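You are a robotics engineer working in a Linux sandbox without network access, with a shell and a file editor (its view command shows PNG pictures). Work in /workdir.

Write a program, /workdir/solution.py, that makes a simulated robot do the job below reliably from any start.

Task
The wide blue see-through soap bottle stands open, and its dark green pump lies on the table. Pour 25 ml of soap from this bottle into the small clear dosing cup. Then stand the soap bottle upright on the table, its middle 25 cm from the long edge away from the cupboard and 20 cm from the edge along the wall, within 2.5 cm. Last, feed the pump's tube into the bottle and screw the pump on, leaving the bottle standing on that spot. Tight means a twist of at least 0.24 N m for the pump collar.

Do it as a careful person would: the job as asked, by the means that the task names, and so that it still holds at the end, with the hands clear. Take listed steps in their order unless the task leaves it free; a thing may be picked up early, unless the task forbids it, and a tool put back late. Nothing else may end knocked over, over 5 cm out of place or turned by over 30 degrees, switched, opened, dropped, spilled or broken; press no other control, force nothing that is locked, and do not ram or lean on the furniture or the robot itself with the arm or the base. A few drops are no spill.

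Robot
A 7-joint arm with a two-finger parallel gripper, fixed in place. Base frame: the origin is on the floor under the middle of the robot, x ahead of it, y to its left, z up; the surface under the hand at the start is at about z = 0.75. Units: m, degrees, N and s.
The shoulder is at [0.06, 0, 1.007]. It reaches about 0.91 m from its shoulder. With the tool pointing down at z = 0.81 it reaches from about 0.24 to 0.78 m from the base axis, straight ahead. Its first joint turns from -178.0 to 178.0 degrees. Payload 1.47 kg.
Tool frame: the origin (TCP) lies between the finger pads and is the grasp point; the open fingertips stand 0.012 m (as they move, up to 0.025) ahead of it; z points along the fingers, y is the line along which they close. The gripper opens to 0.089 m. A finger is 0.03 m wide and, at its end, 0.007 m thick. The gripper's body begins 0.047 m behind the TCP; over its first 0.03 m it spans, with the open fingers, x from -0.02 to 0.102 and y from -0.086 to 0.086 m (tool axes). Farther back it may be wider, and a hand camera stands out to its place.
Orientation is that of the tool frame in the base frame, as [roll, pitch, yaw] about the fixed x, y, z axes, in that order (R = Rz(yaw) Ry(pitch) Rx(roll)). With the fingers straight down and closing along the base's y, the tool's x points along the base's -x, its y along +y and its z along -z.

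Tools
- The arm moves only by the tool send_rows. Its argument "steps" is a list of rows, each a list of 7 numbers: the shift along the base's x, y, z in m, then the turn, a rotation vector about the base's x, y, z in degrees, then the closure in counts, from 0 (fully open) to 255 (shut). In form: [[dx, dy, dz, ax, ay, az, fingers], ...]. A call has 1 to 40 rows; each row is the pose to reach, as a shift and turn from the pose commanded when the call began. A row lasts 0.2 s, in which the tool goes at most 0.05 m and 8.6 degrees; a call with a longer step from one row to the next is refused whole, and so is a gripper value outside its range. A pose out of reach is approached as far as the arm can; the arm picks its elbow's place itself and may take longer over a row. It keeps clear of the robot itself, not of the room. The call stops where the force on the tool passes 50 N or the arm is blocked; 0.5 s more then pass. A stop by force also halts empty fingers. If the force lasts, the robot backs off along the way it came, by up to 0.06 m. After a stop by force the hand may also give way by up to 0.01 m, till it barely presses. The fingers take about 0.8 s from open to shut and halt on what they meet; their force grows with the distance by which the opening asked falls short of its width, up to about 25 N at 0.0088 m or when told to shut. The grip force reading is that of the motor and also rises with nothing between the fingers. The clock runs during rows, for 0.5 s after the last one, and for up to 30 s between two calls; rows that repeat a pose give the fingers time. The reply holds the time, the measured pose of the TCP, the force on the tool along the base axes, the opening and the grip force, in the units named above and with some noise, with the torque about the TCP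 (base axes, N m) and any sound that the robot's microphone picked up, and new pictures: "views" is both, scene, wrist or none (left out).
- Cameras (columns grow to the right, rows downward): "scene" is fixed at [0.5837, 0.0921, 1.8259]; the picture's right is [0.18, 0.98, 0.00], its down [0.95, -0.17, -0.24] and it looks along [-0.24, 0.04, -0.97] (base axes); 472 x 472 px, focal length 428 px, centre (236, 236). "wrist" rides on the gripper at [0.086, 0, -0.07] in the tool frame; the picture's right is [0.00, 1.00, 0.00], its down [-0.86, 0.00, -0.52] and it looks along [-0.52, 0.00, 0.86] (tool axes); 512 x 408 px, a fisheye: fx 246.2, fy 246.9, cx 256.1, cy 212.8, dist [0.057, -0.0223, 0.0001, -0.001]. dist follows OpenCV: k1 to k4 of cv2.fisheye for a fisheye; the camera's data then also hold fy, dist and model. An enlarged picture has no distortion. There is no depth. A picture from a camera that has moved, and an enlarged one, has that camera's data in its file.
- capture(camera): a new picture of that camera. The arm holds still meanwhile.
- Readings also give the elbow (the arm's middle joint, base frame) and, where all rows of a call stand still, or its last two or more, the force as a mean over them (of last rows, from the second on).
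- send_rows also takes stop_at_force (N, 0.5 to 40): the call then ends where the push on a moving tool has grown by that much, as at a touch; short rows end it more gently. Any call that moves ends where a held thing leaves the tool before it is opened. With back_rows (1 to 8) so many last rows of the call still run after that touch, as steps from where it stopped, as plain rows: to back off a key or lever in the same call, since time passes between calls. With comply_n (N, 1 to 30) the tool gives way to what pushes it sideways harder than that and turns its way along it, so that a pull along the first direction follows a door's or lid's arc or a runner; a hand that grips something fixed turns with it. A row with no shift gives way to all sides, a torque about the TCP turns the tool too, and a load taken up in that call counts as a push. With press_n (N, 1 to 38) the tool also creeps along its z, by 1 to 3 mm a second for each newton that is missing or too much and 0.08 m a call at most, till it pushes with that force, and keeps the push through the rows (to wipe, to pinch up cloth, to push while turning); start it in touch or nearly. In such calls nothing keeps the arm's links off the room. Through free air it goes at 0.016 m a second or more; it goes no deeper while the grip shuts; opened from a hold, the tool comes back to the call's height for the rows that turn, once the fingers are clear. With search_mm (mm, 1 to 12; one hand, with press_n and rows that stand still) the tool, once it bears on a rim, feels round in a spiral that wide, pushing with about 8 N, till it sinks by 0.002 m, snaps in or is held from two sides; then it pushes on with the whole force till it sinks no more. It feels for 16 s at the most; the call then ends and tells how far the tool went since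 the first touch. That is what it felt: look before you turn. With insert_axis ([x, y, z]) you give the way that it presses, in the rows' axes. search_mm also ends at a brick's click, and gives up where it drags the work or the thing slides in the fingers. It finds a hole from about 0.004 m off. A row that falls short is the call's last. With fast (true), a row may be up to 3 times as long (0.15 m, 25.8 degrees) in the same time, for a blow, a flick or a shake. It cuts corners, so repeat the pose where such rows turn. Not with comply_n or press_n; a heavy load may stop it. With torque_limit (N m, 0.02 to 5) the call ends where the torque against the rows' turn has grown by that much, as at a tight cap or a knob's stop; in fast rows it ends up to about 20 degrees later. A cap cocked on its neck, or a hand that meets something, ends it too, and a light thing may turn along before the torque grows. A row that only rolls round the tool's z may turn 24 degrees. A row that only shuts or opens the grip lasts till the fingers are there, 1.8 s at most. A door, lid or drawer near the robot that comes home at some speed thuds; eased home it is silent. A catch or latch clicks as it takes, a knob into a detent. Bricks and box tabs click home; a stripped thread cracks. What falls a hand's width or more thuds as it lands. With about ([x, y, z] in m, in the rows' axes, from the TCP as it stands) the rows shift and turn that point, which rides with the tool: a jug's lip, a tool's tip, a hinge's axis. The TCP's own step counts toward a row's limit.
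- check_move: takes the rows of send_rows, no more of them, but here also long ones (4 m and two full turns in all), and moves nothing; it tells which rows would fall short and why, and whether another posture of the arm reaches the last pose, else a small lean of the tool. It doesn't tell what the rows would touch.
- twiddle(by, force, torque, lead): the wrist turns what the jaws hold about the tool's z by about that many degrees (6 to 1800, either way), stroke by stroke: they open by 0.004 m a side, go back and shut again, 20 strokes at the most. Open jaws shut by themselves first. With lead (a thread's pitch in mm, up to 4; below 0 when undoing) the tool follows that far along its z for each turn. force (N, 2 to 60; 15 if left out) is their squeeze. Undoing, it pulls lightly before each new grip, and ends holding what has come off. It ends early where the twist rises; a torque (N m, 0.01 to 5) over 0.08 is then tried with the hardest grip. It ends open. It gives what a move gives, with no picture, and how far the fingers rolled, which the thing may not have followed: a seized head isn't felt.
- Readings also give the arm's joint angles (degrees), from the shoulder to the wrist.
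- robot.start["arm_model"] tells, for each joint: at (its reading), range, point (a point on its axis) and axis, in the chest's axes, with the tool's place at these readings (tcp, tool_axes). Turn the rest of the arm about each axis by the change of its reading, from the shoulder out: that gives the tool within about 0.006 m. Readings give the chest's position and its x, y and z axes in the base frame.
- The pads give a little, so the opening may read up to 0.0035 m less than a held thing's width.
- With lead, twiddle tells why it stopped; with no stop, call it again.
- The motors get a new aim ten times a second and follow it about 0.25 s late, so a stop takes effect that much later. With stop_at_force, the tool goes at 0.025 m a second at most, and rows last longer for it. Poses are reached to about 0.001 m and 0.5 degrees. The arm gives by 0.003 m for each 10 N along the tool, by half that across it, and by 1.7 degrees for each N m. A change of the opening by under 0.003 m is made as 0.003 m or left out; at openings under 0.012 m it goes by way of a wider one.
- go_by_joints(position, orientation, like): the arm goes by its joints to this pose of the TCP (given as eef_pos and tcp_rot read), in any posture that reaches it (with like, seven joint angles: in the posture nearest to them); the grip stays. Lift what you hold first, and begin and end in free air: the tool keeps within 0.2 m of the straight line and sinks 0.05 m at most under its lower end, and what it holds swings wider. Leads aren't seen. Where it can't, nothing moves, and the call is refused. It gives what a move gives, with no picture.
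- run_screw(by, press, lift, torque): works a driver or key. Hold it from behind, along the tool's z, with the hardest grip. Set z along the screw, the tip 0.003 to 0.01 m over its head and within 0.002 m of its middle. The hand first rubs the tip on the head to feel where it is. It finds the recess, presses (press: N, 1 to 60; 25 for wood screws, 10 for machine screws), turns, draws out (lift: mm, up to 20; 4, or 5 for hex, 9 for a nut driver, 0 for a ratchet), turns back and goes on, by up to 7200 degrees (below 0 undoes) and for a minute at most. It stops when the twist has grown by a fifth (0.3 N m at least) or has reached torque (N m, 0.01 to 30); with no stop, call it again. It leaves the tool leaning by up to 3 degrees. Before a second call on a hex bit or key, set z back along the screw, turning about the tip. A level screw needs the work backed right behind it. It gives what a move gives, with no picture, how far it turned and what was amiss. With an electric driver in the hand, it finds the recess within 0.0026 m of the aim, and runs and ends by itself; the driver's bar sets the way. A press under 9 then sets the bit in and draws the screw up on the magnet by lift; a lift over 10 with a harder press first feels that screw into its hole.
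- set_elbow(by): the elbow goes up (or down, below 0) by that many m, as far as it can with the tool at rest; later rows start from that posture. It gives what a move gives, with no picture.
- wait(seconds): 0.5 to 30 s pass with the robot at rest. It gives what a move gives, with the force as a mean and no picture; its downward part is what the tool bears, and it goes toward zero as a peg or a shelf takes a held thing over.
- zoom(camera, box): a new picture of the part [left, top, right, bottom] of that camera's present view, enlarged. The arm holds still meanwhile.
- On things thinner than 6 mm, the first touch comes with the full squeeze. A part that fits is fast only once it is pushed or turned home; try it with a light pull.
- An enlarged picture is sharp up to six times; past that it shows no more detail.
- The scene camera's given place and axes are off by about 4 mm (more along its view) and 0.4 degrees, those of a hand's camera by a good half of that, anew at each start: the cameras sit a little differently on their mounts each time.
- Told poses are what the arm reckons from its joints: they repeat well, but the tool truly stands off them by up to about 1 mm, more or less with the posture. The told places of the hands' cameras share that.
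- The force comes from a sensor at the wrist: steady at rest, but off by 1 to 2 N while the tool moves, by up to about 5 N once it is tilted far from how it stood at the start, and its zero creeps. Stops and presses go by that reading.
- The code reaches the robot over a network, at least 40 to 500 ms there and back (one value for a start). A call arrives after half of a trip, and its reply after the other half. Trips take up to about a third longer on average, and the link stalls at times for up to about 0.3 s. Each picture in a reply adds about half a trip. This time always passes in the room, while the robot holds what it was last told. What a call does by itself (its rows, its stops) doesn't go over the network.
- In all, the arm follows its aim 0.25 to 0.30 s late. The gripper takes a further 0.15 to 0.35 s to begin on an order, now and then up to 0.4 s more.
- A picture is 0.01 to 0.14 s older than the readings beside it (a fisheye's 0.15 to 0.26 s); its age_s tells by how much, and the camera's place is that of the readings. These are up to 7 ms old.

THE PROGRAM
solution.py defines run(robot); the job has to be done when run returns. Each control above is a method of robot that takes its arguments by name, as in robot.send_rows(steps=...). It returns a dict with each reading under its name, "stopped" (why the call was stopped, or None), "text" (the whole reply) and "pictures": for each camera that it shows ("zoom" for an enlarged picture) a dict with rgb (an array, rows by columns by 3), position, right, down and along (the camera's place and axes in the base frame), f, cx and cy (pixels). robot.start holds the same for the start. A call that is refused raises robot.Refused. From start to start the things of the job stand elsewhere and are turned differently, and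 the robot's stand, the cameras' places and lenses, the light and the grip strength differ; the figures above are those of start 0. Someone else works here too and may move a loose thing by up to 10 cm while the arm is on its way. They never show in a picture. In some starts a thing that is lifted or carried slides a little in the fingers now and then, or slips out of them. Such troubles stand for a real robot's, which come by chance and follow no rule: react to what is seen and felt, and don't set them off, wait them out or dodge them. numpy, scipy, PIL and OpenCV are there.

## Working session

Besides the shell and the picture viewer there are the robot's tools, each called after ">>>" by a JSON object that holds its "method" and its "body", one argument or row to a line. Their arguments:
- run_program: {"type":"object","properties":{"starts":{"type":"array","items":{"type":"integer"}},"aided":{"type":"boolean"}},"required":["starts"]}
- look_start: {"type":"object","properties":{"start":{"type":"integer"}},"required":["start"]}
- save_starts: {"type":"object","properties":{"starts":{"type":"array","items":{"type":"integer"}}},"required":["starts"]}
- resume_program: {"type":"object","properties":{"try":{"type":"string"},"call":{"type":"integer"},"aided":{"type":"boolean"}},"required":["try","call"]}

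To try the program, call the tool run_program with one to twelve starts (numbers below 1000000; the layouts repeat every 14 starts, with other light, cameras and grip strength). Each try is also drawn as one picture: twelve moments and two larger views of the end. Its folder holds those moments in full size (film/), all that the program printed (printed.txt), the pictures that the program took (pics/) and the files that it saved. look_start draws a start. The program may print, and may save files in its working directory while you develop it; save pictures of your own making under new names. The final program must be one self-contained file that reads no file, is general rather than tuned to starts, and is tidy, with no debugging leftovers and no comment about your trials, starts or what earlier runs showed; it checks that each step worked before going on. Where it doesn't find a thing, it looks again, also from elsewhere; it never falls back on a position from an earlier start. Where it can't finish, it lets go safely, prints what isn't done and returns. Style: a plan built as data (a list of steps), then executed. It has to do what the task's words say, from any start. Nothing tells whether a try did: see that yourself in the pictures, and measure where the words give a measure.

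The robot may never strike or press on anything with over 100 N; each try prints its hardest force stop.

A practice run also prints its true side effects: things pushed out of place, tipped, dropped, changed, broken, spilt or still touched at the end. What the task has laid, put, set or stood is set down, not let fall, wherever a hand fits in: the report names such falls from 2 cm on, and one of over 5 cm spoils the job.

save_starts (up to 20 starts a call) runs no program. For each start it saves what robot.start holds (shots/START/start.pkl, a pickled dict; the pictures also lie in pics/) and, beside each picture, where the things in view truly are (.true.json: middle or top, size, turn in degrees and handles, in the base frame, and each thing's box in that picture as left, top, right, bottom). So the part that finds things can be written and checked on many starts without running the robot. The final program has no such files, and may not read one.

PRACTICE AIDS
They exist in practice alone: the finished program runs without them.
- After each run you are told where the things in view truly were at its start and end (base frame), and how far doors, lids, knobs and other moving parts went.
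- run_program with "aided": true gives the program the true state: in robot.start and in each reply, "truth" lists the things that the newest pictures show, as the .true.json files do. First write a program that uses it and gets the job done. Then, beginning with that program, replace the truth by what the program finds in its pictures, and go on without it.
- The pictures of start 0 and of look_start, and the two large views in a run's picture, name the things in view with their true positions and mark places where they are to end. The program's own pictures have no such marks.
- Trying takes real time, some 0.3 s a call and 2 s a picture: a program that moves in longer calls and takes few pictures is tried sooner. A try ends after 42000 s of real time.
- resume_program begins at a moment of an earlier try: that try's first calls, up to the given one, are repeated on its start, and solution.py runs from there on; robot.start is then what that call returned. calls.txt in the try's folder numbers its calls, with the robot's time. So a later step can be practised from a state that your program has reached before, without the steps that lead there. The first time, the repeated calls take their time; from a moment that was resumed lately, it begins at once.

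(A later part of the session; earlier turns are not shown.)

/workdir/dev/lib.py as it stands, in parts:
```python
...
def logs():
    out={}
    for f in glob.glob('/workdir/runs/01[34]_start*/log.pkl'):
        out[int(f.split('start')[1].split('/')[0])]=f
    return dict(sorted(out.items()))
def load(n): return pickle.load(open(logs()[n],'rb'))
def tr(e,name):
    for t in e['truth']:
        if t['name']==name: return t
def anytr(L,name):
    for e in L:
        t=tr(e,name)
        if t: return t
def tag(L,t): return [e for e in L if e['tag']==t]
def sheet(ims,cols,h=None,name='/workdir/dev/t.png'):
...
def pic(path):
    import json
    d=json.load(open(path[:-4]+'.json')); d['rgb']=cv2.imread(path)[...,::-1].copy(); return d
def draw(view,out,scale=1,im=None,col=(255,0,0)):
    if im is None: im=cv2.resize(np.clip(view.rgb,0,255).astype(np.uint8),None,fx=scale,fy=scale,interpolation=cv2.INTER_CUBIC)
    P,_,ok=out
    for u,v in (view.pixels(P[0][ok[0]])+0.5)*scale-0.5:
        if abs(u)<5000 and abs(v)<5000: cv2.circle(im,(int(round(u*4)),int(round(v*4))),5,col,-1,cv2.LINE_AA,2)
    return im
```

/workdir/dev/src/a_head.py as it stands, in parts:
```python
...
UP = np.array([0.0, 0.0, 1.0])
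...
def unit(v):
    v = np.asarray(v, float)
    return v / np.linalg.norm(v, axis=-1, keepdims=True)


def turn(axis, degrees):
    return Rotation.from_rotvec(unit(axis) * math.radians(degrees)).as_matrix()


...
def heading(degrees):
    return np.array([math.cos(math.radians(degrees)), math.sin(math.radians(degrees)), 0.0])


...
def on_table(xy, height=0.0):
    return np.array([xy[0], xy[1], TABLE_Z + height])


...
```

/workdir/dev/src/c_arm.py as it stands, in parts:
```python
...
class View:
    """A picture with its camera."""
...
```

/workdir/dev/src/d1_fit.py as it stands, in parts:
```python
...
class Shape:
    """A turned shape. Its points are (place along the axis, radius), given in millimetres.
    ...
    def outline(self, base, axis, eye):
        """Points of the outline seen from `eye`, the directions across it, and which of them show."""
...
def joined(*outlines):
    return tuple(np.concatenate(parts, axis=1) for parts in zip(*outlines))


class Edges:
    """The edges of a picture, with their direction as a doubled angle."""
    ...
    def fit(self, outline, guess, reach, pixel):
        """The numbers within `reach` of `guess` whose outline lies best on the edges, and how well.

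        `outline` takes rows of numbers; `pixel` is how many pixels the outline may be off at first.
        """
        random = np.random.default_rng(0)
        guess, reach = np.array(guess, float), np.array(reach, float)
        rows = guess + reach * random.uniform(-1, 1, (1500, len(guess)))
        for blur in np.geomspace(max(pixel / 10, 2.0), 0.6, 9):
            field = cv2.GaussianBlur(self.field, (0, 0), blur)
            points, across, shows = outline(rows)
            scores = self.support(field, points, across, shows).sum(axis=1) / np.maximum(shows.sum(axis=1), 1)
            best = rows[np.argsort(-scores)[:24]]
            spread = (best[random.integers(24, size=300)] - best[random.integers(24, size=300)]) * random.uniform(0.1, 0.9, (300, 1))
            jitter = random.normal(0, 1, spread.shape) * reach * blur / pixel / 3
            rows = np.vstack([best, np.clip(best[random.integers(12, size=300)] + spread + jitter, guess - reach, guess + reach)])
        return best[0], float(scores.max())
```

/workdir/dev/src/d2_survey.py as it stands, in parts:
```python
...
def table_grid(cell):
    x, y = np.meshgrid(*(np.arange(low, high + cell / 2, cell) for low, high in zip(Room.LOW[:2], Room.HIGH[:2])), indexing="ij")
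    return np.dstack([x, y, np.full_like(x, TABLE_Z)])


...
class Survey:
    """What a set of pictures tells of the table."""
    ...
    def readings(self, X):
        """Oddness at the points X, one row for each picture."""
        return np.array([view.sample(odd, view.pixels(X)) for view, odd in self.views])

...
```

View /workdir/dev/t.png

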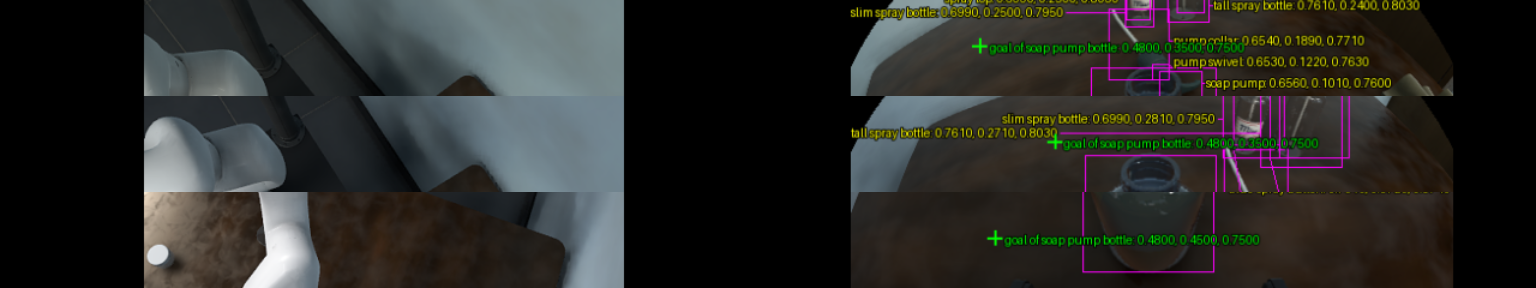

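```bash
cd /workdir; cat > dev/v8.py <<'EOF'
exec(open('/workdir/dev/lib.py').read())
for n in logs():
    L=load(n); last={}
    for e in L:
        for t in e['truth']:
            if 'centre' in t:
                c=np.array(t['centre'])
                if t['name'] in last and np.linalg.norm(c-last[t['name']])>0.003 and not e['tag'].startswith('held'): print(n,e['tag'],t['name'],last[t['name']],c)
                last[t['name']]=c
print(sorted(last))
EOF
python3 dev/v8.py
cat >> dev/src/d2_survey.py <<'EOF'

    def candidates(self, thing, count):
        """The places (x, y, heading) that look most like the thing, best first."""
        cell = 0.005
        grid, layers = table_grid(cell), {}
        for height in {mark[2] for mark in thing.marks}:
            odd = np.clip(self.readings(grid + height * UP), 0, 1)
            layers[height] = (np.nansum(odd, axis=0) + 0.1) / (np.isfinite(odd).sum(axis=0) + 0.3)
        scores = []
        for angle in thing.headings:
            shifts = np.rint(thing.marks[:, :2] @ turn(UP, -angle)[:2, :2] / cell).astype(int)
            scores.append(sum(weight * np.roll(layers[height], -shift, (0, 1)) for shift, (_, _, height, weight) in zip(shifts, thing.marks)))
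        score, which = np.max(scores, axis=0), np.argmax(scores, axis=0)
        peaks = np.argwhere(score == ndimage.maximum_filter(score, 11))
        peaks = sorted(map(tuple, peaks), key=lambda peak: -score[peak])[:count]
        return [np.array([*grid[peak][:2], thing.headings[which[peak]], score[peak]]) for peak in peaks]
EOF
cat > dev/v9.py <<'EOF'
exec(open('/workdir/dev/lib.py').read())
Thing=namedtuple('Thing','marks headings')
def marks(inside,outside):
    return np.array([(*np.divide(p,1000),1/len(inside)) for p in inside]+[(*np.divide(p,1000),-1/len(outside)) for p in outside])
def ring(r,h): return [(*(r*heading(a)[:2]),h) for a in range(0,360,45)]
T={'soap pump bottle':Thing(marks(ring(20,50)+ring(22,90)+ring(5,120),ring(50,50)+ring(48,90)+ring(40,120)),[0]),
 'dosing cup':Thing(marks(ring(11,5)+ring(17,45),ring(36,5)+ring(36,45)+ring(12,110)),[0]),
 'pump swivel':Thing(marks([(s,0,13) for s in (-28,-5,5,15,30)]+[(10,w,13) for w in (-8,8)]+[(s,0,22) for s in range(45,120,18)],[(s,w,13) for s in (-10,15,45,75,105) for w in (-25,25)]+[(-55,0,13)]),range(0,360,5))}
for n in logs():
    L=load(n)
    for mode in ('all','one'):
        S=Survey([View(e['pic']) for e in L if e['tag'].startswith(('survey','start') if mode=='all' else 'survey3:scene')]); o=[]; t0=time.time()
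        for name,th in T.items():
            c=np.array(anytr(L,name)['centre'])[:2]; C=np.array(S.candidates(th,30)); d=np.linalg.norm(C[:,:2]-c,axis=1); k=d.argmin()
            o.append(f"{name[-6:]} rank {k} err {d[k]*1000:4.0f} s {C[k,3]:.2f} other {C[0 if k else 1,3]:.2f} at {C[0 if k else 1,:2].round(2)} {C[k,2]:.0f}")
        print(n,mode,' | '.join(o),round(time.time()-t0,1))
EOF
python3 dev/v9.py
```

```text
0 survey0:wrist spray top [0.556 0.496 0.803] [0.617 0.486 0.811]
0 survey0:scene spray top [0.617 0.486 0.811] [0.556 0.496 0.803]
0 survey0:scene spray top [0.556 0.496 0.803] [0.617 0.486 0.811]
0 survey1:wrist spray top [0.617 0.486 0.811] [0.556 0.496 0.803]
0 survey2:wrist bottle cap [ 0.6   -0.28   0.831] [ 0.69  -0.285  0.831]
0 survey2:wrist medium travel bottle [ 0.6   -0.28   0.793] [ 0.69  -0.285  0.793]
0 survey3:wrist bottle cap [ 0.69  -0.285  0.831] [ 0.6   -0.28   0.831]
0 survey3:wrist medium travel bottle [ 0.69  -0.285  0.793] [ 0.6   -0.28   0.793]
0 pump:wrist spray top [0.556 0.496 0.803] [0.617 0.486 0.811]
0 pump:wrist spray top [0.617 0.486 0.811] [0.556 0.496 0.803]
0 pump:zoom spray top [0.556 0.496 0.803] [0.617 0.486 0.811]
0 pump:zoom spray top [0.617 0.486 0.811] [0.556 0.496 0.803]
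0 cup:wrist bottle cap [ 0.6   -0.28   0.831] [ 0.69  -0.285  0.831]
0 cup:wrist medium travel bottle [ 0.6   -0.28   0.793] [ 0.69  -0.285  0.793]
0 cup:zoom bottle cap [ 0.69  -0.285  0.831] [ 0.6   -0.28   0.831]
0 cup:zoom medium travel bottle [ 0.69  -0.285  0.793] [ 0.6   -0.28   0.793]
0 cup:zoom bottle cap [ 0.6   -0.28   0.831] [ 0.69  -0.285  0.831]
0 cup:zoom medium travel bottle [ 0.6   -0.28   0.793] [ 0.69  -0.285  0.793]
0 hover:wrist bottle cap [ 0.69  -0.285  0.831] [ 0.6   -0.28   0.831]
0 hover:wrist medium travel bottle [ 0.69  -0.285  0.793] [ 0.6   -0.28   0.793]
0 at:zoom spray top [0.556 0.496 0.803] [0.617 0.486 0.811]
1 start:scene bottle cap [ 0.6   -0.38   0.831] [ 0.69  -0.385  0.831]
1 start:scene medium travel bottle [ 0.6   -0.38   0.793] [ 0.69  -0.385  0.793]
1 start:wrist bottle cap [ 0.69  -0.385  0.831] [ 0.6   -0.38   0.831]
1 start:wrist medium travel bottle [ 0.69  -0.385  0.793] [ 0.6   -0.38   0.793]
1 start:wrist bottle cap [ 0.6   -0.38   0.831] [ 0.69  -0.385  0.831]
1 start:wrist medium travel bottle [ 0.6   -0.38   0.793] [ 0.69  -0.385  0.793]
1 survey1:wrist spray top [0.699 0.25  0.803] [0.761 0.24  0.811]
1 survey2:wrist bottle cap [ 0.69  -0.385  0.831] [ 0.6   -0.38   0.831]
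1 survey2:wrist bottle cap [ 0.6   -0.38   0.831] [ 0.69  -0.385  0.831]
1 survey2:wrist medium travel bottle [ 0.69  -0.385  0.793] [ 0.6   -0.38   0.793]
1 survey2:wrist medium travel bottle [ 0.6   -0.38   0.793] [ 0.69  -0.385  0.793]
1 pump:wrist spray top [0.761 0.24  0.811] [0.699 0.25  0.803]
1 pump:wrist spray top [0.699 0.25  0.803] [0.761 0.24  0.811]
1 pump:zoom spray top [0.761 0.24  0.811] [0.699 0.25  0.803]
1 pump:zoom spray top [0.699 0.25  0.803] [0.761 0.24  0.811]
1 cup:wrist spray top [0.761 0.24  0.811] [0.699 0.25  0.803]
1 hover:wrist spray top [0.699 0.25  0.803] [0.761 0.24  0.811]
1 hover:zoom spray top [0.761 0.24  0.811] [0.699 0.25  0.803]
1 hover:zoom spray top [0.699 0.25  0.803] [0.761 0.24  0.811]
1 pre:wrist spray top [0.761 0.24  0.811] [0.699 0.25  0.803]
1 pre:wrist spray top [0.699 0.25  0.803] [0.761 0.24  0.811]
1 at:zoom spray top [0.761 0.24  0.811] [0.699 0.25  0.803]
1 at:zoom spray top [0.699 0.25  0.803] [0.761 0.24  0.811]
2 survey1:wrist spray top [0.623 0.496 0.803] [0.685 0.486 0.811]
2 survey1:wrist spray top [0.685 0.486 0.811] [0.623 0.496 0.803]
2 survey2:wrist bottle cap [ 0.65  -0.28   0.831] [ 0.74  -0.285  0.831]
2 survey2:wrist medium travel bottle [ 0.65  -0.28   0.793] [ 0.74  -0.285  0.793]
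2 pump:wrist spray top [0.623 0.496 0.803] [0.685 0.486 0.811]
2 pump:wrist spray top [0.685 0.486 0.811] [0.623 0.496 0.803]
2 pump:zoom spray top [0.623 0.496 0.803] [0.685 0.486 0.811]
2 pump:zoom spray top [0.685 0.486 0.811] [0.623 0.496 0.803]
2 cup:wrist medium travel bottle [ 0.74  -0.285  0.793] [ 0.65  -0.28   0.793]
2 cup:wrist medium travel bottle [ 0.65  -0.28   0.793] [ 0.74  -0.285  0.793]
2 cup:zoom medium travel bottle [ 0.74  -0.285  0.793] [ 0.65  -0.28   0.793]
2 cup:zoom medium travel bottle [ 0.65  -0.28   0.793] [ 0.74  -0.285  0.793]
2 hover:wrist spray top [0.623 0.496 0.803] [0.685 0.486 0.811]
2 hover:zoom spray top [0.685 0.486 0.811] [0.623 0.496 0.803]
2 hover:zoom spray top [0.623 0.496 0.803] [0.685 0.486 0.811]
2 pre:wrist spray top [0.685 0.486 0.811] [0.623 0.496 0.803]
2 pre:wrist spray top [0.623 0.496 0.803] [0.685 0.486 0.811]
2 at:zoom spray top [0.685 0.486 0.811] [0.623 0.496 0.803]
2 at:zoom spray top [0.623 0.496 0.803] [0.685 0.486 0.811]
3 survey1:wrist spray top [0.854 0.446 0.803] [0.916 0.436 0.811]
3 survey2:wrist bottle cap [ 0.65  -0.33   0.831] [ 0.74  -0.335  0.831]
3 survey2:wrist medium travel bottle [ 0.65  -0.33   0.793] [ 0.74  -0.335  0.793]
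3 pump:wrist spray top [0.916 0.436 0.811] [0.854 0.446 0.803]
3 pump:wrist spray top [0.854 0.446 0.803] [0.916 0.436 0.811]
3 pump:zoom spray top [0.916 0.436 0.811] [0.854 0.446 0.803]
3 pump:zoom spray top [0.854 0.446 0.803] [0.916 0.436 0.811]
3 cup:wrist spray top [0.916 0.436 0.811] [0.854 0.446 0.803]
4 start:scene bottle cap [ 0.6   -0.38   0.831] [ 0.69  -0.385  0.831]
4 start:scene medium travel bottle [ 0.6   -0.38   0.793] [ 0.69  -0.385  0.793]
4 start:wrist bottle cap [ 0.69  -0.385  0.831] [ 0.6   -0.38   0.831]
4 start:wrist medium travel bottle [ 0.69  -0.385  0.793] [ 0.6   -0.38   0.793]
4 start:wrist bottle cap [ 0.6   -0.38   0.831] [ 0.69  -0.385  0.831]
4 start:wrist medium travel bottle [ 0.6   -0.38   0.793] [ 0.69  -0.385  0.793]
4 survey1:wrist spray top [0.699 0.281 0.803] [0.761 0.271 0.811]
4 survey2:wrist bottle cap [ 0.69  -0.385  0.831] [ 0.6   -0.38   0.831]
4 survey2:wrist bottle cap [ 0.6   -0.38   0.831] [ 0.69  -0.385  0.831]
4 survey2:wrist medium travel bottle [ 0.69  -0.385  0.793] [ 0.6   -0.38   0.793]
4 survey2:wrist medium travel bottle [ 0.6   -0.38   0.793] [ 0.69  -0.385  0.793]
4 pump:wrist spray top [0.761 0.271 0.811] [0.699 0.281 0.803]
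4 pump:wrist spray top [0.699 0.281 0.803] [0.761 0.271 0.811]
4 pump:wrist bottle cap [ 0.69  -0.385  0.831] [ 0.6   -0.38   0.831]
4 pump:zoom spray top [0.761 0.271 0.811] [0.699 0.281 0.803]
4 pump:zoom spray top [0.699 0.281 0.803] [0.761 0.271 0.811]
4 cup:wrist medium travel bottle [ 0.69  -0.385  0.793] [ 0.6   -0.38   0.793]
4 cup:wrist medium travel bottle [ 0.6   -0.38   0.793] [ 0.69  -0.385  0.793]
4 cup:zoom medium travel bottle [ 0.69  -0.385  0.793] [ 0.6   -0.38   0.793]
4 cup:zoom medium travel bottle [ 0.6   -0.38   0.793] [ 0.69  -0.385  0.793]
4 hover:wrist spray top [0.761 0.271 0.811] [0.699 0.281 0.803]
4 hover:wrist spray top [0.699 0.281 0.803] [0.761 0.271 0.811]
4 hover:zoom spray top [0.761 0.271 0.811] [0.699 0.281 0.803]
4 hover:zoom spray top [0.699 0.281 0.803] [0.761 0.271 0.811]
4 pre:wrist spray top [0.761 0.271 0.811] [0.699 0.281 0.803]
4 pre:wrist spray top [0.699 0.281 0.803] [0.761 0.271 0.811]
4 at:zoom spray top [0.761 0.271 0.811] [0.699 0.281 0.803]
4 at:zoom spray top [0.699 0.281 0.803] [0.761 0.271 0.811]
6 survey1:wrist spray top [0.749 0.277 0.803] [0.811 0.267 0.811]
6 survey2:wrist bottle cap [ 0.65  -0.33   0.831] [ 0.74  -0.335  0.831]
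6 survey2:wrist medium travel bottle [ 0.65  -0.33   0.793] [ 0.74  -0.335  0.793]
6 pump:wrist spray top [0.811 0.267 0.811] [0.749 0.277 0.803]
6 pump:wrist spray top [0.749 0.277 0.803] [0.811 0.267 0.811]
6 pump:zoom spray top [0.811 0.267 0.811] [0.749 0.277 0.803]
6 pump:zoom spray top [0.749 0.277 0.803] [0.811 0.267 0.811]
6 cup:wrist spray top [0.811 0.267 0.811] [0.749 0.277 0.803]
6 cup:wrist spray top [0.749 0.277 0.803] [0.811 0.267 0.811]
6 cup:zoom spray top [0.811 0.267 0.811] [0.749 0.277 0.803]
6 cup:zoom spray top [0.749 0.277 0.803] [0.811 0.267 0.811]
6 at:zoom spray top [0.811 0.267 0.811] [0.749 0.277 0.803]
7 survey1:wrist spray top [0.699 0.582 0.803] [0.761 0.572 0.811]
7 survey2:wrist bottle cap [ 0.6   -0.28   0.831] [ 0.69  -0.285  0.831]
7 survey2:wrist medium travel bottle [ 0.6   -0.28   0.793] [ 0.69  -0.285  0.793]
7 survey3:wrist bottle cap [ 0.69  -0.285  0.831] [ 0.6   -0.28   0.831]
7 survey3:wrist medium travel bottle [ 0.69  -0.285  0.793] [ 0.6   -0.28   0.793]
7 pump:wrist spray top [0.761 0.572 0.811] [0.699 0.582 0.803]
7 pump:zoom spray top [0.699 0.582 0.803] [0.761 0.572 0.811]
7 pump:zoom spray top [0.761 0.572 0.811] [0.699 0.582 0.803]
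7 cup:wrist medium travel bottle [ 0.6   -0.28   0.793] [ 0.69  -0.285  0.793]
7 cup:zoom medium travel bottle [ 0.69  -0.285  0.793] [ 0.6   -0.28   0.793]
7 cup:zoom medium travel bottle [ 0.6   -0.28   0.793] [ 0.69  -0.285  0.793]
7 hover:wrist spray top [0.699 0.582 0.803] [0.761 0.572 0.811]
7 hover:zoom spray top [0.761 0.572 0.811] [0.699 0.582 0.803]
7 hover:zoom spray top [0.699 0.582 0.803] [0.761 0.572 0.811]
7 pre:wrist spray top [0.761 0.572 0.811] [0.699 0.582 0.803]
7 pre:wrist spray top [0.699 0.582 0.803] [0.761 0.572 0.811]
7 at:zoom spray top [0.761 0.572 0.811] [0.699 0.582 0.803]
7 at:zoom spray top [0.699 0.582 0.803] [0.761 0.572 0.811]
8 survey1:wrist spray top [0.699 0.482 0.803] [0.761 0.472 0.811]
8 survey2:wrist bottle cap [ 0.6   -0.33   0.831] [ 0.69  -0.335  0.831]
8 survey2:wrist medium travel bottle [ 0.6   -0.33   0.793] [ 0.69  -0.335  0.793]
8 pump:wrist spray top [0.761 0.472 0.811] [0.699 0.482 0.803]
8 pump:zoom spray top [0.699 0.482 0.803] [0.761 0.472 0.811]
8 pump:zoom spray top [0.761 0.472 0.811] [0.699 0.482 0.803]
9 survey1:wrist spray top [0.78  0.496 0.803] [0.841 0.486 0.811]
9 survey2:wrist bottle cap [ 0.6   -0.28   0.831] [ 0.69  -0.285  0.831]
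9 survey2:wrist medium travel bottle [ 0.6   -0.28   0.793] [ 0.69  -0.285  0.793]
9 survey3:wrist bottle cap [ 0.69  -0.285  0.831] [ 0.6   -0.28   0.831]
9 survey3:wrist medium travel bottle [ 0.69  -0.285  0.793] [ 0.6   -0.28   0.793]
9 pump:wrist spray top [0.841 0.486 0.811] [0.78  0.496 0.803]
9 pump:wrist spray top [0.78  0.496 0.803] [0.841 0.486 0.811]
9 pump:zoom spray top [0.841 0.486 0.811] [0.78  0.496 0.803]
9 pump:zoom spray top [0.78  0.496 0.803] [0.841 0.486 0.811]
9 cup:wrist bottle cap [ 0.6   -0.28   0.831] [ 0.69  -0.285  0.831]
9 cup:wrist bottle cap [ 0.69  -0.285  0.831] [ 0.6   -0.28   0.831]
9 cup:wrist medium travel bottle [ 0.6   -0.28   0.793] [ 0.69  -0.285  0.793]
9 cup:wrist medium travel bottle [ 0.69  -0.285  0.793] [ 0.6   -0.28   0.793]
9 cup:zoom bottle cap [ 0.6   -0.28   0.831] [ 0.69  -0.285  0.831]
9 cup:zoom bottle cap [ 0.69  -0.285  0.831] [ 0.6   -0.28   0.831]
9 cup:zoom medium travel bottle [ 0.6   -0.28   0.793] [ 0.69  -0.285  0.793]
9 cup:zoom medium travel bottle [ 0.69  -0.285  0.793] [ 0.6   -0.28   0.793]
9 hover:wrist spray top [0.841 0.486 0.811] [0.78  0.496 0.803]
9 hover:wrist spray top [0.78  0.496 0.803] [0.841 0.486 0.811]
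9 hover:zoom spray top [0.841 0.486 0.811] [0.78  0.496 0.803]
9 hover:zoom spray top [0.78  0.496 0.803] [0.841 0.486 0.811]
9 pre:wrist spray top [0.841 0.486 0.811] [0.78  0.496 0.803]
9 pre:wrist spray top [0.78  0.496 0.803] [0.841 0.486 0.811]
9 at:zoom spray top [0.841 0.486 0.811] [0.78  0.496 0.803]
9 at:zoom spray top [0.78  0.496 0.803] [0.841 0.486 0.811]
10 survey1:wrist spray top [0.782 0.446 0.803] [0.844 0.436 0.811]
10 survey2:wrist bottle cap [ 0.6   -0.33   0.831] [ 0.69  -0.335  0.831]
10 survey2:wrist medium travel bottle [ 0.6   -0.33   0.793] [ 0.69  -0.335  0.793]
10 pump:wrist spray top [0.844 0.436 0.811] [0.782 0.446 0.803]
10 pump:wrist spray top [0.782 0.446 0.803] [0.844 0.436 0.811]
10 pump:zoom spray top [0.844 0.436 0.811] [0.782 0.446 0.803]
10 pump:zoom spray top [0.782 0.446 0.803] [0.844 0.436 0.811]
11 survey1:wrist spray top [0.699 0.318 0.803] [0.761 0.308 0.811]
11 survey2:wrist bottle cap [ 0.6   -0.33   0.831] [ 0.69  -0.335  0.831]
11 survey2:wrist medium travel bottle [ 0.6   -0.33   0.793] [ 0.69  -0.335  0.793]
11 survey3:wrist bottle cap [ 0.69  -0.335  0.831] [ 0.6   -0.33   0.831]
11 pump:wrist spray top [0.761 0.308 0.811] [0.699 0.318 0.803]
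11 pump:wrist spray top [0.699 0.318 0.803] [0.761 0.308 0.811]
11 pump:wrist bottle cap [ 0.6   -0.33   0.831] [ 0.69  -0.335  0.831]
11 pump:zoom spray top [0.761 0.308 0.811] [0.699 0.318 0.803]
11 pump:zoom spray top [0.699 0.318 0.803] [0.761 0.308 0.811]
11 pump:zoom bottle cap [ 0.69  -0.335  0.831] [ 0.6   -0.33   0.831]
11 pump:zoom bottle cap [ 0.6   -0.33   0.831] [ 0.69  -0.335  0.831]
11 cup:wrist bottle cap [ 0.69  -0.335  0.831] [ 0.6   -0.33   0.831]
11 cup:wrist medium travel bottle [ 0.69  -0.335  0.793] [ 0.6   -0.33   0.793]
11 cup:wrist bottle cap [ 0.6   -0.33   0.831] [ 0.69  -0.335  0.831]
11 cup:wrist medium travel bottle [ 0.6   -0.33   0.793] [ 0.69  -0.335  0.793]
11 cup:zoom bottle cap [ 0.69  -0.335  0.831] [ 0.6   -0.33   0.831]
11 cup:zoom medium travel bottle [ 0.69  -0.335  0.793] [ 0.6   -0.33   0.793]
11 cup:zoom bottle cap [ 0.6   -0.33   0.831] [ 0.69  -0.335  0.831]
11 cup:zoom medium travel bottle [ 0.6   -0.33   0.793] [ 0.69  -0.335  0.793]
11 hover:wrist bottle cap [ 0.69  -0.335  0.831] [ 0.6   -0.33   0.831]
11 hover:wrist medium travel bottle [ 0.69  -0.335  0.793] [ 0.6   -0.33   0.793]
11 hover:wrist spray top [0.761 0.308 0.811] [0.699 0.318 0.803]
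11 hover:wrist bottle cap [ 0.6   -0.33   0.831] [ 0.69  -0.335  0.831]
11 hover:wrist medium travel bottle [ 0.6   -0.33   0.793] [ 0.69  -0.335  0.793]
11 hover:zoom bottle cap [ 0.69  -0.335  0.831] [ 0.6   -0.33   0.831]
11 hover:zoom medium travel bottle [ 0.69  -0.335  0.793] [ 0.6   -0.33   0.793]
11 hover:zoom bottle cap [ 0.6   -0.33   0.831] [ 0.69  -0.335  0.831]
11 hover:zoom medium travel bottle [ 0.6   -0.33   0.793] [ 0.69  -0.335  0.793]
11 pre:wrist bottle cap [ 0.69  -0.335  0.831] [ 0.6   -0.33   0.831]
11 pre:wrist medium travel bottle [ 0.69  -0.335  0.793] [ 0.6   -0.33   0.793]
11 pre:wrist bottle cap [ 0.6   -0.33   0.831] [ 0.69  -0.335  0.831]
11 pre:wrist medium travel bottle [ 0.6   -0.33   0.793] [ 0.69  -0.335  0.793]
11 pre:wrist spray top [0.699 0.318 0.803] [0.761 0.308 0.811]
11 at:zoom spray top [0.761 0.308 0.811] [0.699 0.318 0.803]
11 at:zoom spray top [0.699 0.318 0.803] [0.761 0.308 0.811]
11 at:zoom bottle cap [ 0.69  -0.335  0.831] [ 0.6   -0.33   0.831]
11 at:zoom medium travel bottle [ 0.69  -0.335  0.793] [ 0.6   -0.33   0.793]
12 start:scene bottle cap [ 0.6   -0.33   0.831] [ 0.69  -0.335  0.831]
12 start:scene medium travel bottle [ 0.6   -0.33   0.793] [ 0.69  -0.335  0.793]
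12 start:wrist bottle cap [ 0.69  -0.335  0.831] [ 0.6   -0.33   0.831]
12 start:wrist medium travel bottle [ 0.69  -0.335  0.793] [ 0.6   -0.33   0.793]
12 start:wrist bottle cap [ 0.6   -0.33   0.831] [ 0.69  -0.335  0.831]
12 start:wrist medium travel bottle [ 0.6   -0.33   0.793] [ 0.69  -0.335  0.793]
12 survey1:wrist spray top [0.699 0.343 0.803] [0.761 0.333 0.811]
12 survey2:wrist bottle cap [ 0.69  -0.335  0.831] [ 0.6   -0.33   0.831]
12 survey2:wrist bottle cap [ 0.6   -0.33   0.831] [ 0.69  -0.335  0.831]
12 survey2:wrist medium travel bottle [ 0.69  -0.335  0.793] [ 0.6   -0.33   0.793]
12 survey2:wrist medium travel bottle [ 0.6   -0.33   0.793] [ 0.69  -0.335  0.793]
12 survey3:wrist bottle cap [ 0.69  -0.335  0.831] [ 0.6   -0.33   0.831]
12 pump:wrist spray top [0.761 0.333 0.811] [0.699 0.343 0.803]
12 pump:wrist spray top [0.699 0.343 0.803] [0.761 0.333 0.811]
12 pump:zoom spray top [0.761 0.333 0.811] [0.699 0.343 0.803]
12 pump:zoom spray top [0.699 0.343 0.803] [0.761 0.333 0.811]
12 cup:wrist bottle cap [ 0.6   -0.33   0.831] [ 0.69  -0.335  0.831]
12 cup:wrist medium travel bottle [ 0.69  -0.335  0.793] [ 0.6   -0.33   0.793]
12 cup:wrist medium travel bottle [ 0.6   -0.33   0.793] [ 0.69  -0.335  0.793]
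12 cup:zoom bottle cap [ 0.69  -0.335  0.831] [ 0.6   -0.33   0.831]
12 cup:zoom bottle cap [ 0.6   -0.33   0.831] [ 0.69  -0.335  0.831]
12 cup:zoom medium travel bottle [ 0.69  -0.335  0.793] [ 0.6   -0.33   0.793]
12 cup:zoom medium travel bottle [ 0.6   -0.33   0.793] [ 0.69  -0.335  0.793]
12 hover:wrist bottle cap [ 0.69  -0.335  0.831] [ 0.6   -0.33   0.831]
12 hover:wrist medium travel bottle [ 0.69  -0.335  0.793] [ 0.6   -0.33   0.793]
12 hover:wrist bottle cap [ 0.6   -0.33   0.831] [ 0.69  -0.335  0.831]
12 hover:zoom bottle cap [ 0.69  -0.335  0.831] [ 0.6   -0.33   0.831]
12 hover:zoom bottle cap [ 0.6   -0.33   0.831] [ 0.69  -0.335  0.831]
12 pre:wrist bottle cap [ 0.69  -0.335  0.831] [ 0.6   -0.33   0.831]
12 pre:wrist bottle cap [ 0.6   -0.33   0.831] [ 0.69  -0.335  0.831]
12 pre:wrist medium travel bottle [ 0.6   -0.33   0.793] [ 0.69  -0.335  0.793]
12 at:zoom spray top [0.761 0.333 0.811] [0.699 0.343 0.803]
12 at:zoom bottle cap [ 0.69  -0.335  0.831] [ 0.6   -0.33   0.831]
12 at:zoom medium travel bottle [ 0.69  -0.335  0.793] [ 0.6   -0.33   0.793]
13 survey1:wrist spray top [0.699 0.367 0.803] [0.761 0.357 0.811]
13 survey2:wrist bottle cap [ 0.6   -0.28   0.831] [ 0.69  -0.285  0.831]
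13 survey2:wrist medium travel bottle [ 0.6   -0.28   0.793] [ 0.69  -0.285  0.793]
13 survey3:wrist bottle cap [ 0.69  -0.285  0.831] [ 0.6   -0.28   0.831]
13 survey3:wrist medium travel bottle [ 0.69  -0.285  0.793] [ 0.6   -0.28   0.793]
13 pump:wrist spray top [0.761 0.357 0.811] [0.699 0.367 0.803]
13 pump:wrist spray top [0.699 0.367 0.803] [0.761 0.357 0.811]
13 pump:zoom spray top [0.761 0.357 0.811] [0.699 0.367 0.803]
13 pump:zoom spray top [0.699 0.367 0.803] [0.761 0.357 0.811]
13 cup:wrist bottle cap [ 0.6   -0.28   0.831] [ 0.69  -0.285  0.831]
13 cup:wrist medium travel bottle [ 0.6   -0.28   0.793] [ 0.69  -0.285  0.793]
13 cup:zoom bottle cap [ 0.69  -0.285  0.831] [ 0.6   -0.28   0.831]
13 cup:zoom medium travel bottle [ 0.69  -0.285  0.793] [ 0.6   -0.28   0.793]
13 cup:zoom bottle cap [ 0.6   -0.28   0.831] [ 0.69  -0.285  0.831]
13 cup:zoom medium travel bottle [ 0.6   -0.28   0.793] [ 0.69  -0.285  0.793]
['blue spray button', 'bottle cap', 'dosing cup', 'funnel', 'jar lid', 'kitchen scale', 'medium travel bottle', 'mixing cup', 'pump collar', 'pump swivel', 'slim spray bottle', 'soap pump', 'soap pump bottle', 'sponge', 'spray hood', 'spray top', 'tall spray bottle', 'travel jar', 'white spray button']
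0 all bottle rank 0 err    5 s 0.58 other 0.47 at [ 0.58 -0.13] 0 | ng cup rank 0 err    8 s 0.49 other 0.49 at [ 0.59 -0.15] 0 | swivel rank 0 err    4 s 0.67 other 0.49 at [0.66 0.32] 90 0.4
0 one bottle rank 1 err    9 s 0.55 other 0.58 at [ 0.58 -0.13] 0 | ng cup rank 1 err   13 s 0.45 other 0.45 at [ 0.59 -0.15] 0 | swivel rank 0 err   23 s 0.63 other 0.50 at [0.65 0.32] 90 0.2
1 all bottle rank 0 err   11 s 0.59 other 0.45 at [0.76 0.24] 0 | ng cup rank 0 err    6 s 0.48 other 0.47 at [ 0.59 -0.25] 0 | swivel rank 0 err    3 s 0.71 other 0.57 at [0.66 0.21] 90 0.4
1 one bottle rank 0 err   18 s 0.58 other 0.55 at [ 0.39 -0.  ] 0 | ng cup rank 0 err    8 s 0.45 other 0.43 at [0.78 0.25] 0 | swivel rank 0 err    4 s 0.62 other 0.52 at [0.66 0.22] 90 0.2
2 all bottle rank 0 err    4 s 0.61 other 0.38 at [0.12 0.64] 0 | ng cup rank 0 err    4 s 0.54 other 0.43 at [ 0.64 -0.14] 0 | swivel rank 0 err    4 s 0.68 other 0.48 at [0.71 0.32] 90 0.4
2 one bottle rank 0 err    1 s 0.59 other 0.55 at [0.54 0.02] 0 | ng cup rank 0 err    9 s 0.56 other 0.39 at [0.62 0.52] 0 | swivel rank 0 err    4 s 0.64 other 0.52 at [0.7  0.32] 90 0.2
3 all bottle rank 0 err    7 s 0.52 other 0.40 at [ 0.63 -0.18] 0 | ng cup rank 0 err    4 s 0.56 other 0.46 at [ 0.64 -0.19] 0 | swivel rank 0 err    4 s 0.68 other 0.53 at [0.71 0.27] 90 0.4
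3 one bottle rank 1 err   19 s 0.54 other 0.57 at [0.48 0.25] 0 | ng cup rank 0 err   12 s 0.53 other 0.47 at [ 0.64 -0.19] 0 | swivel rank 0 err    4 s 0.65 other 0.55 at [0.7  0.27] 90 0.2
4 all bottle rank 0 err    2 s 0.60 other 0.47 at [ 0.41 -0.03] 0 | ng cup rank 0 err    5 s 0.50 other 0.45 at [ 0.59 -0.25] 0 | swivel rank 0 err    4 s 0.59 other 0.46 at [0.66 0.21] 90 0.4
4 one bottle rank 0 err   11 s 0.67 other 0.59 at [ 0.42 -0.03] 0 | ng cup rank 1 err   12 s 0.50 other 0.51 at [0.78 0.28] 0 | swivel rank 0 err    4 s 0.65 other 0.54 at [0.65 0.21] 90 0.2
6 all bottle rank 0 err    2 s 0.54 other 0.41 at [0.81 0.27] 0 | ng cup rank 0 err    8 s 0.51 other 0.39 at [ 0.63 -0.19] 0 | swivel rank 0 err    4 s 0.59 other 0.50 at [0.71 0.26] 85 0.4
6 one bottle rank 1 err    2 s 0.58 other 0.61 at [0.51 0.08] 0 | ng cup rank 0 err    9 s 0.46 other 0.41 at [0.84 0.28] 0 | swivel rank 0 err    8 s 0.57 other 0.47 at [0.71 0.26] 85 0.2
7 all bottle rank 0 err    3 s 0.55 other 0.43 at [ 0.13 -0.41] 0 | ng cup rank 0 err    4 s 0.52 other 0.37 at [ 0.12 -0.45] 0 | swivel rank 0 err    8 s 0.69 other 0.53 at [0.9  0.28] 90 0.4
7 one bottle rank 0 err    3 s 0.59 other 0.49 at [0.47 0.07] 0 | ng cup rank 0 err   17 s 0.55 other 0.39 at [0.69 0.59] 0 | swivel rank 0 err   15 s 0.63 other 0.52 at [0.65 0.31] 85 0.2
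8 all bottle rank 0 err    8 s 0.56 other 0.40 at [ 0.12 -0.35] 0 | ng cup rank 5 err    7 s 0.37 other 0.46 at [0.65 0.18] 0 | swivel rank 0 err    3 s 0.77 other 0.62 at [0.66 0.27] 90 0.4
8 one bottle rank 0 err   15 s 0.66 other 0.43 at [0.27 0.  ] 0 | ng cup rank 0 err   17 s 0.48 other 0.45 at [0.64 0.18] 0 | swivel rank 0 err   12 s 0.65 other 0.60 at [0.66 0.25] 90 0.2
9 all bottle rank 0 err   11 s 0.61 other 0.50 at [0.76 0.1 ] 0 | ng cup rank 0 err   11 s 0.55 other 0.43 at [0.86 0.5 ] 0 | swivel rank 0 err    4 s 0.73 other 0.62 at [0.67 0.32] 85 0.4
9 one bottle rank 0 err   11 s 0.66 other 0.49 at [0.85 0.49] 0 | ng cup rank 2 err   11 s 0.51 other 0.53 at [0.8  0.51] 0 | swivel rank 0 err   12 s 0.63 other 0.53 at [0.67 0.32] 90 0.2
10 all bottle rank 0 err    8 s 0.52 other 0.38 at [ 0.13 -0.29] 0 | ng cup rank 0 err    5 s 0.62 other 0.41 at [ 0.12 -0.32] 0 | swivel rank 0 err    4 s 0.73 other 0.57 at [0.66 0.26] 85 0.4
10 one bottle rank 1 err    8 s 0.41 other 0.54 at [0.41 0.13] 0 | ng cup rank 0 err    9 s 0.54 other 0.36 at [0.12 0.67] 0 | swivel rank 0 err    8 s 0.62 other 0.52 at [0.66 0.27] 90 0.2
11 all bottle rank 0 err    6 s 0.63 other 0.49 at [0.77 0.31] 0 | ng cup rank 7 err    5 s 0.38 other 0.45 at [ 0.59 -0.2 ] 0 | swivel rank 0 err    4 s 0.76 other 0.59 at [0.66 0.26] 90 0.4
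11 one bottle rank 0 err    5 s 0.67 other 0.59 at [ 0.59 -0.18] 0 | ng cup rank 21 err   91 s 0.31 other 0.50 at [0.78 0.33] 0 | swivel rank 0 err    4 s 0.65 other 0.53 at [0.66 0.26] 90 0.2
12 all bottle rank 0 err    2 s 0.58 other 0.41 at [0.77 0.34] 0 | ng cup rank 0 err    8 s 0.54 other 0.43 at [0.66 0.16] 0 | swivel rank 0 err    4 s 0.72 other 0.58 at [0.66 0.27] 85 0.4
12 one bottle rank 0 err    2 s 0.61 other 0.52 at [ 0.66 -0.07] 0 | ng cup rank 0 err   15 s 0.52 other 0.48 at [0.81 0.37] 0 | swivel rank 0 err    4 s 0.68 other 0.59 at [0.66 0.27] 90 0.2
13 all bottle rank 3 err    9 s 0.37 other 0.40 at [0.76 0.36] 0 | ng cup rank 0 err    8 s 0.41 other 0.41 at [0.66 0.2 ] 0 | swivel rank 0 err    4 s 0.68 other 0.55 at [0.66 0.31] 85 0.4
13 one bottle rank 5 err   24 s 0.37 other 0.49 at [0.52 0.  ] 0 | ng cup rank 1 err   26 s 0.46 other 0.55 at [0.8  0.35] 0 | swivel rank 0 err   10 s 0.65 other 0.53 at [0.66 0.31] 90 0.2
```

```bash
cd /workdir; cat > dev/src/d3_things.py <<'EOF'


# ---------------------------------------------------------------- the three things of the job

BOTTLE_SHAPE = Shape(
    [[(0, 0), (0, 29), (6, 32.4), (90.5, 32.4), (96.5, 31.7), (102.7, 29.3), (108.6, 24.5), (112.7, 17.3)],
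     [(89.5, 31.3), (90.5, 31.3), (96.2, 30.6), (102.1, 28.3), (107.7, 23.8), (111.6, 17.0)]],
    rings=[(133.4, 11.2), (133.4, 9.05)])
CUP_SHAPE = Shape([[(1, 18.3), (47, 24.1)]], rings=[(48, 24.4), (1, 18.0)], spacing=2.0)

# The pump is measured from the top of its collar toward the tip of its tube.
PUMP_SHAPE = Shape(
    [[(-33, 7.8), (-20.5, 7.8), (-20.5, 5)], [(-16, 4.1), (-8, 4.1)], [(-8, 4), (-8, 8.7), (-2, 8.7)],
     [(1, 11), (1, 13.8), (22.5, 13.8), (22.5, 6)], [(24, 5.7), (32.3, 5.7)], [(32.3, 5.7), (36, 3.8)],
     [(36, 3.8), (43, 3.8)], [(43, 3.8), (46.5, 2.25)]],
    bands=[(22.5, 13.8), (1, 13.8), (-8, 8.7), (-20.5, 7.8)], spacing=1.5)
TUBE_JOINTS = np.array([(46.5, 0), (82, 0), (106, 1.1), (127, 4.5)]) / 1000      # along and across the axis
TUBE_SHAPES = [Shape([[(0, 2.25), (35, 2.25)]]), Shape([[(0, 2.25), (24, 2.25)]]),
               Shape([[(0, 2.25), (21.3, 2.25)]], bands=[(21.3, 2.25)] * 2)]
NOZZLE_SHAPE = Shape([[(10, 3.0), (33, 2.6), (36, 1.0)]], spacing=1.5)

Lie = namedtuple("Lie", "base axis side")       # where a thing is, its axis, and a direction across it


def pump_outline(lie, eye):
    """The pump's outline; its tube bends toward `lie.side`."""
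    joints = [lie.base + along * lie.axis + across * lie.side for along, across in TUBE_JOINTS]
    tube = [shape.outline(a, unit(b - a), eye) for shape, a, b in zip(TUBE_SHAPES, joints, joints[1:])]
    return joined(PUMP_SHAPE.outline(lie.base, lie.axis, eye), *tube)


def varied(lie, rows):
    """Lies near a given one: rows of a shift, a tilt as a rotation vector, and a roll about the axis."""
    rows = np.atleast_2d(rows)
    spin = Rotation.from_rotvec(rows[:, 3:6], degrees=True) * Rotation.from_rotvec(rows[:, 6:] * lie.axis, degrees=True)
    return Lie(lie.base + rows[:, :3], spin.apply(lie.axis), spin.apply(lie.side))
EOF
python3 - <<'EOF'
s=open('/workdir/dev/src/d1_fit.py').read()
s=s.replace("np.geomspace(max(pixel / 10, 2.0), 0.6, 9)","np.geomspace(max(pixel / 10, 2.0), 0.6, 3 + 3 * np.count_nonzero(reach))")
open('/workdir/dev/src/d1_fit.py','w').write(s)
EOF
cat > dev/v10.py <<'EOF'
exec(open('/workdir/dev/lib.py').read())
ims=[]; rng=np.random.default_rng(0)
for n in logs():
    L=load(n); e=tag(L,'pump:zoom')[0]; v=View(e['pic']); E=Edges(v); t=tr(e,'pump swivel'); o=np.array(t['pivot'])
    ax=heading(89+rng.uniform(-6,6)); g=Lie(on_table(o[:2]+rng.uniform(-.008,.008,2),0.014),ax,np.cross(ax,UP)); t0=time.time()
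    px=v.focal[0]/np.linalg.norm(o-v.position)
    x,s=E.fit(lambda r:pump_outline(varied(g,r),v.position),np.zeros(7),[.015,.015,.006,9,0,10,180],0.015*px)
    l=varied(g,x); print(n,((l.base[0]-o)*1000).round(1),l.axis[0].round(3),l.side[0].round(2),round(s,2),round(time.time()-t0,1))
    if n<4: ims.append(draw(v,pump_outline(l,v.position),2)[100:1024,350:700])
for f in ('008_start2/pics/130_zoom','010_start2/pics/138_zoom'):
    v=View(pic(f'/workdir/runs/{f}.png')); E=Edges(v)
    import json; w=View(pic(f'/workdir/runs/{f[:-8]}{int(f[-8:-5])-1}_wrist.png'))
    L=load(2); A=tag(L,'survey0:wrist')[0]; w0=View(A['pic']); p0,R0=A['pose']
    mp=R0.T@(w0.position-p0); mR=w0.axes@R0
    R=w.axes.T@mR; p=w.position-R@mp
    g=Lie(p+R@[-0.015,0,0.0086],R@unit([0.875,0,0.484]),R[:,1])
    for k in range(3):
        x,s=E.fit(lambda r:pump_outline(varied(g,r),v.position),rng.normal(0,1,7)*[.001,.001,.001,1,1,1,0],[.01,.01,.01,8,8,8,180],30)
        l=varied(g,x); tip=l.base[0]+0.127*l.axis[0]+0.0045*l.side[0]
        print(f,(R.T@(l.base[0]-p)*1000).round(1),(R.T@l.axis[0]).round(3),(R.T@l.side[0]).round(2),'tip',(R.T@(tip-p)*1000).round(1),round(s,2))
    ims.append(draw(v,pump_outline(l,v.position),2)[100:1024,350:700])
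sheet(ims,6)
EOF
python3 dev/v10.py
```

```text
0 [0.3 4.9 1.9] [0.024 0.99  0.137] [ 0.95  0.02 -0.32] 0.84 1.0
1 [ 0.6  2.8 -4.7] [0.023 0.991 0.129] [ 0.94  0.02 -0.33] 0.83 0.9
2 [ 0.8  0.6 -5. ] [0.024 0.993 0.12 ] [ 0.81  0.05 -0.59] 0.81 1.0
3 [-1.2  2.7 -4.5] [0.016 0.993 0.12 ] [ 0.95 -0.05  0.31] 0.85 1.0
4 [-3.1 -1.1  0.4] [0.02  0.993 0.119] [ 0.94 -0.06  0.35] 0.78 1.0
6 [-0.1  5.8 -2. ] [0.023 0.989 0.144] [ 0.88  0.05 -0.46] 0.83 1.0
7 [-2.6  3.8 -1.2] [0.016 0.989 0.146] [ 0.91  0.05 -0.41] 0.85 1.0
8 [ 0.7  0.3 -3.3] [0.024 0.99  0.141] [ 0.94  0.03 -0.35] 0.87 1.0
9 [-1.2 -0.9 -2.9] [0.018 0.993 0.119] [ 0.93 -0.06  0.36] 0.86 1.2
10 [-0.6  2.2  1. ] [0.021 0.991 0.132] [ 1.   -0.03  0.07] 0.85 1.0
11 [-4.3  3.6  1.5] [0.022 0.99  0.138] [ 0.87  0.05 -0.49] 0.85 1.0
12 [-0.9 -0.3  0. ] [0.021 0.99  0.137] [ 0.97  0.01 -0.26] 0.85 1.0
13 [ 1.2  1.8 -1.6] [0.016 0.991 0.13 ] [ 0.89  0.05 -0.46] 0.82 1.0
008_start2/pics/130_zoom [-18.6   0.5  16.4] [0.866 0.012 0.5  ] [ 0.25  0.85 -0.46] tip [92.4  5.9 77.9] 0.62
008_start2/pics/130_zoom [-18.4   0.5  16.2] [0.865 0.011 0.501] [ 0.24  0.87 -0.43] tip [92.6  5.9 77.9] 0.62
008_start2/pics/130_zoom [-19.5   0.5  17.2] [0.873 0.012 0.488] [ 0.23  0.87 -0.44] tip [92.4  5.9 77.2] 0.63
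010_start2/pics/138_zoom [-17.7   0.5  17.2] [0.878 0.013 0.478] [-0.27  0.84  0.47] tip [92.6  5.9 80. ] 0.56
010_start2/pics/138_zoom [-19.1   0.6  18.5] [0.887 0.011 0.461] [-0.22  0.88  0.41] tip [92.5  6.  78.9] 0.6
010_start2/pics/138_zoom [-17.6   0.5  17.1] [0.878 0.013 0.479] [-0.28  0.82  0.5 ] tip [92.6  5.9 80.1] 0.55
```

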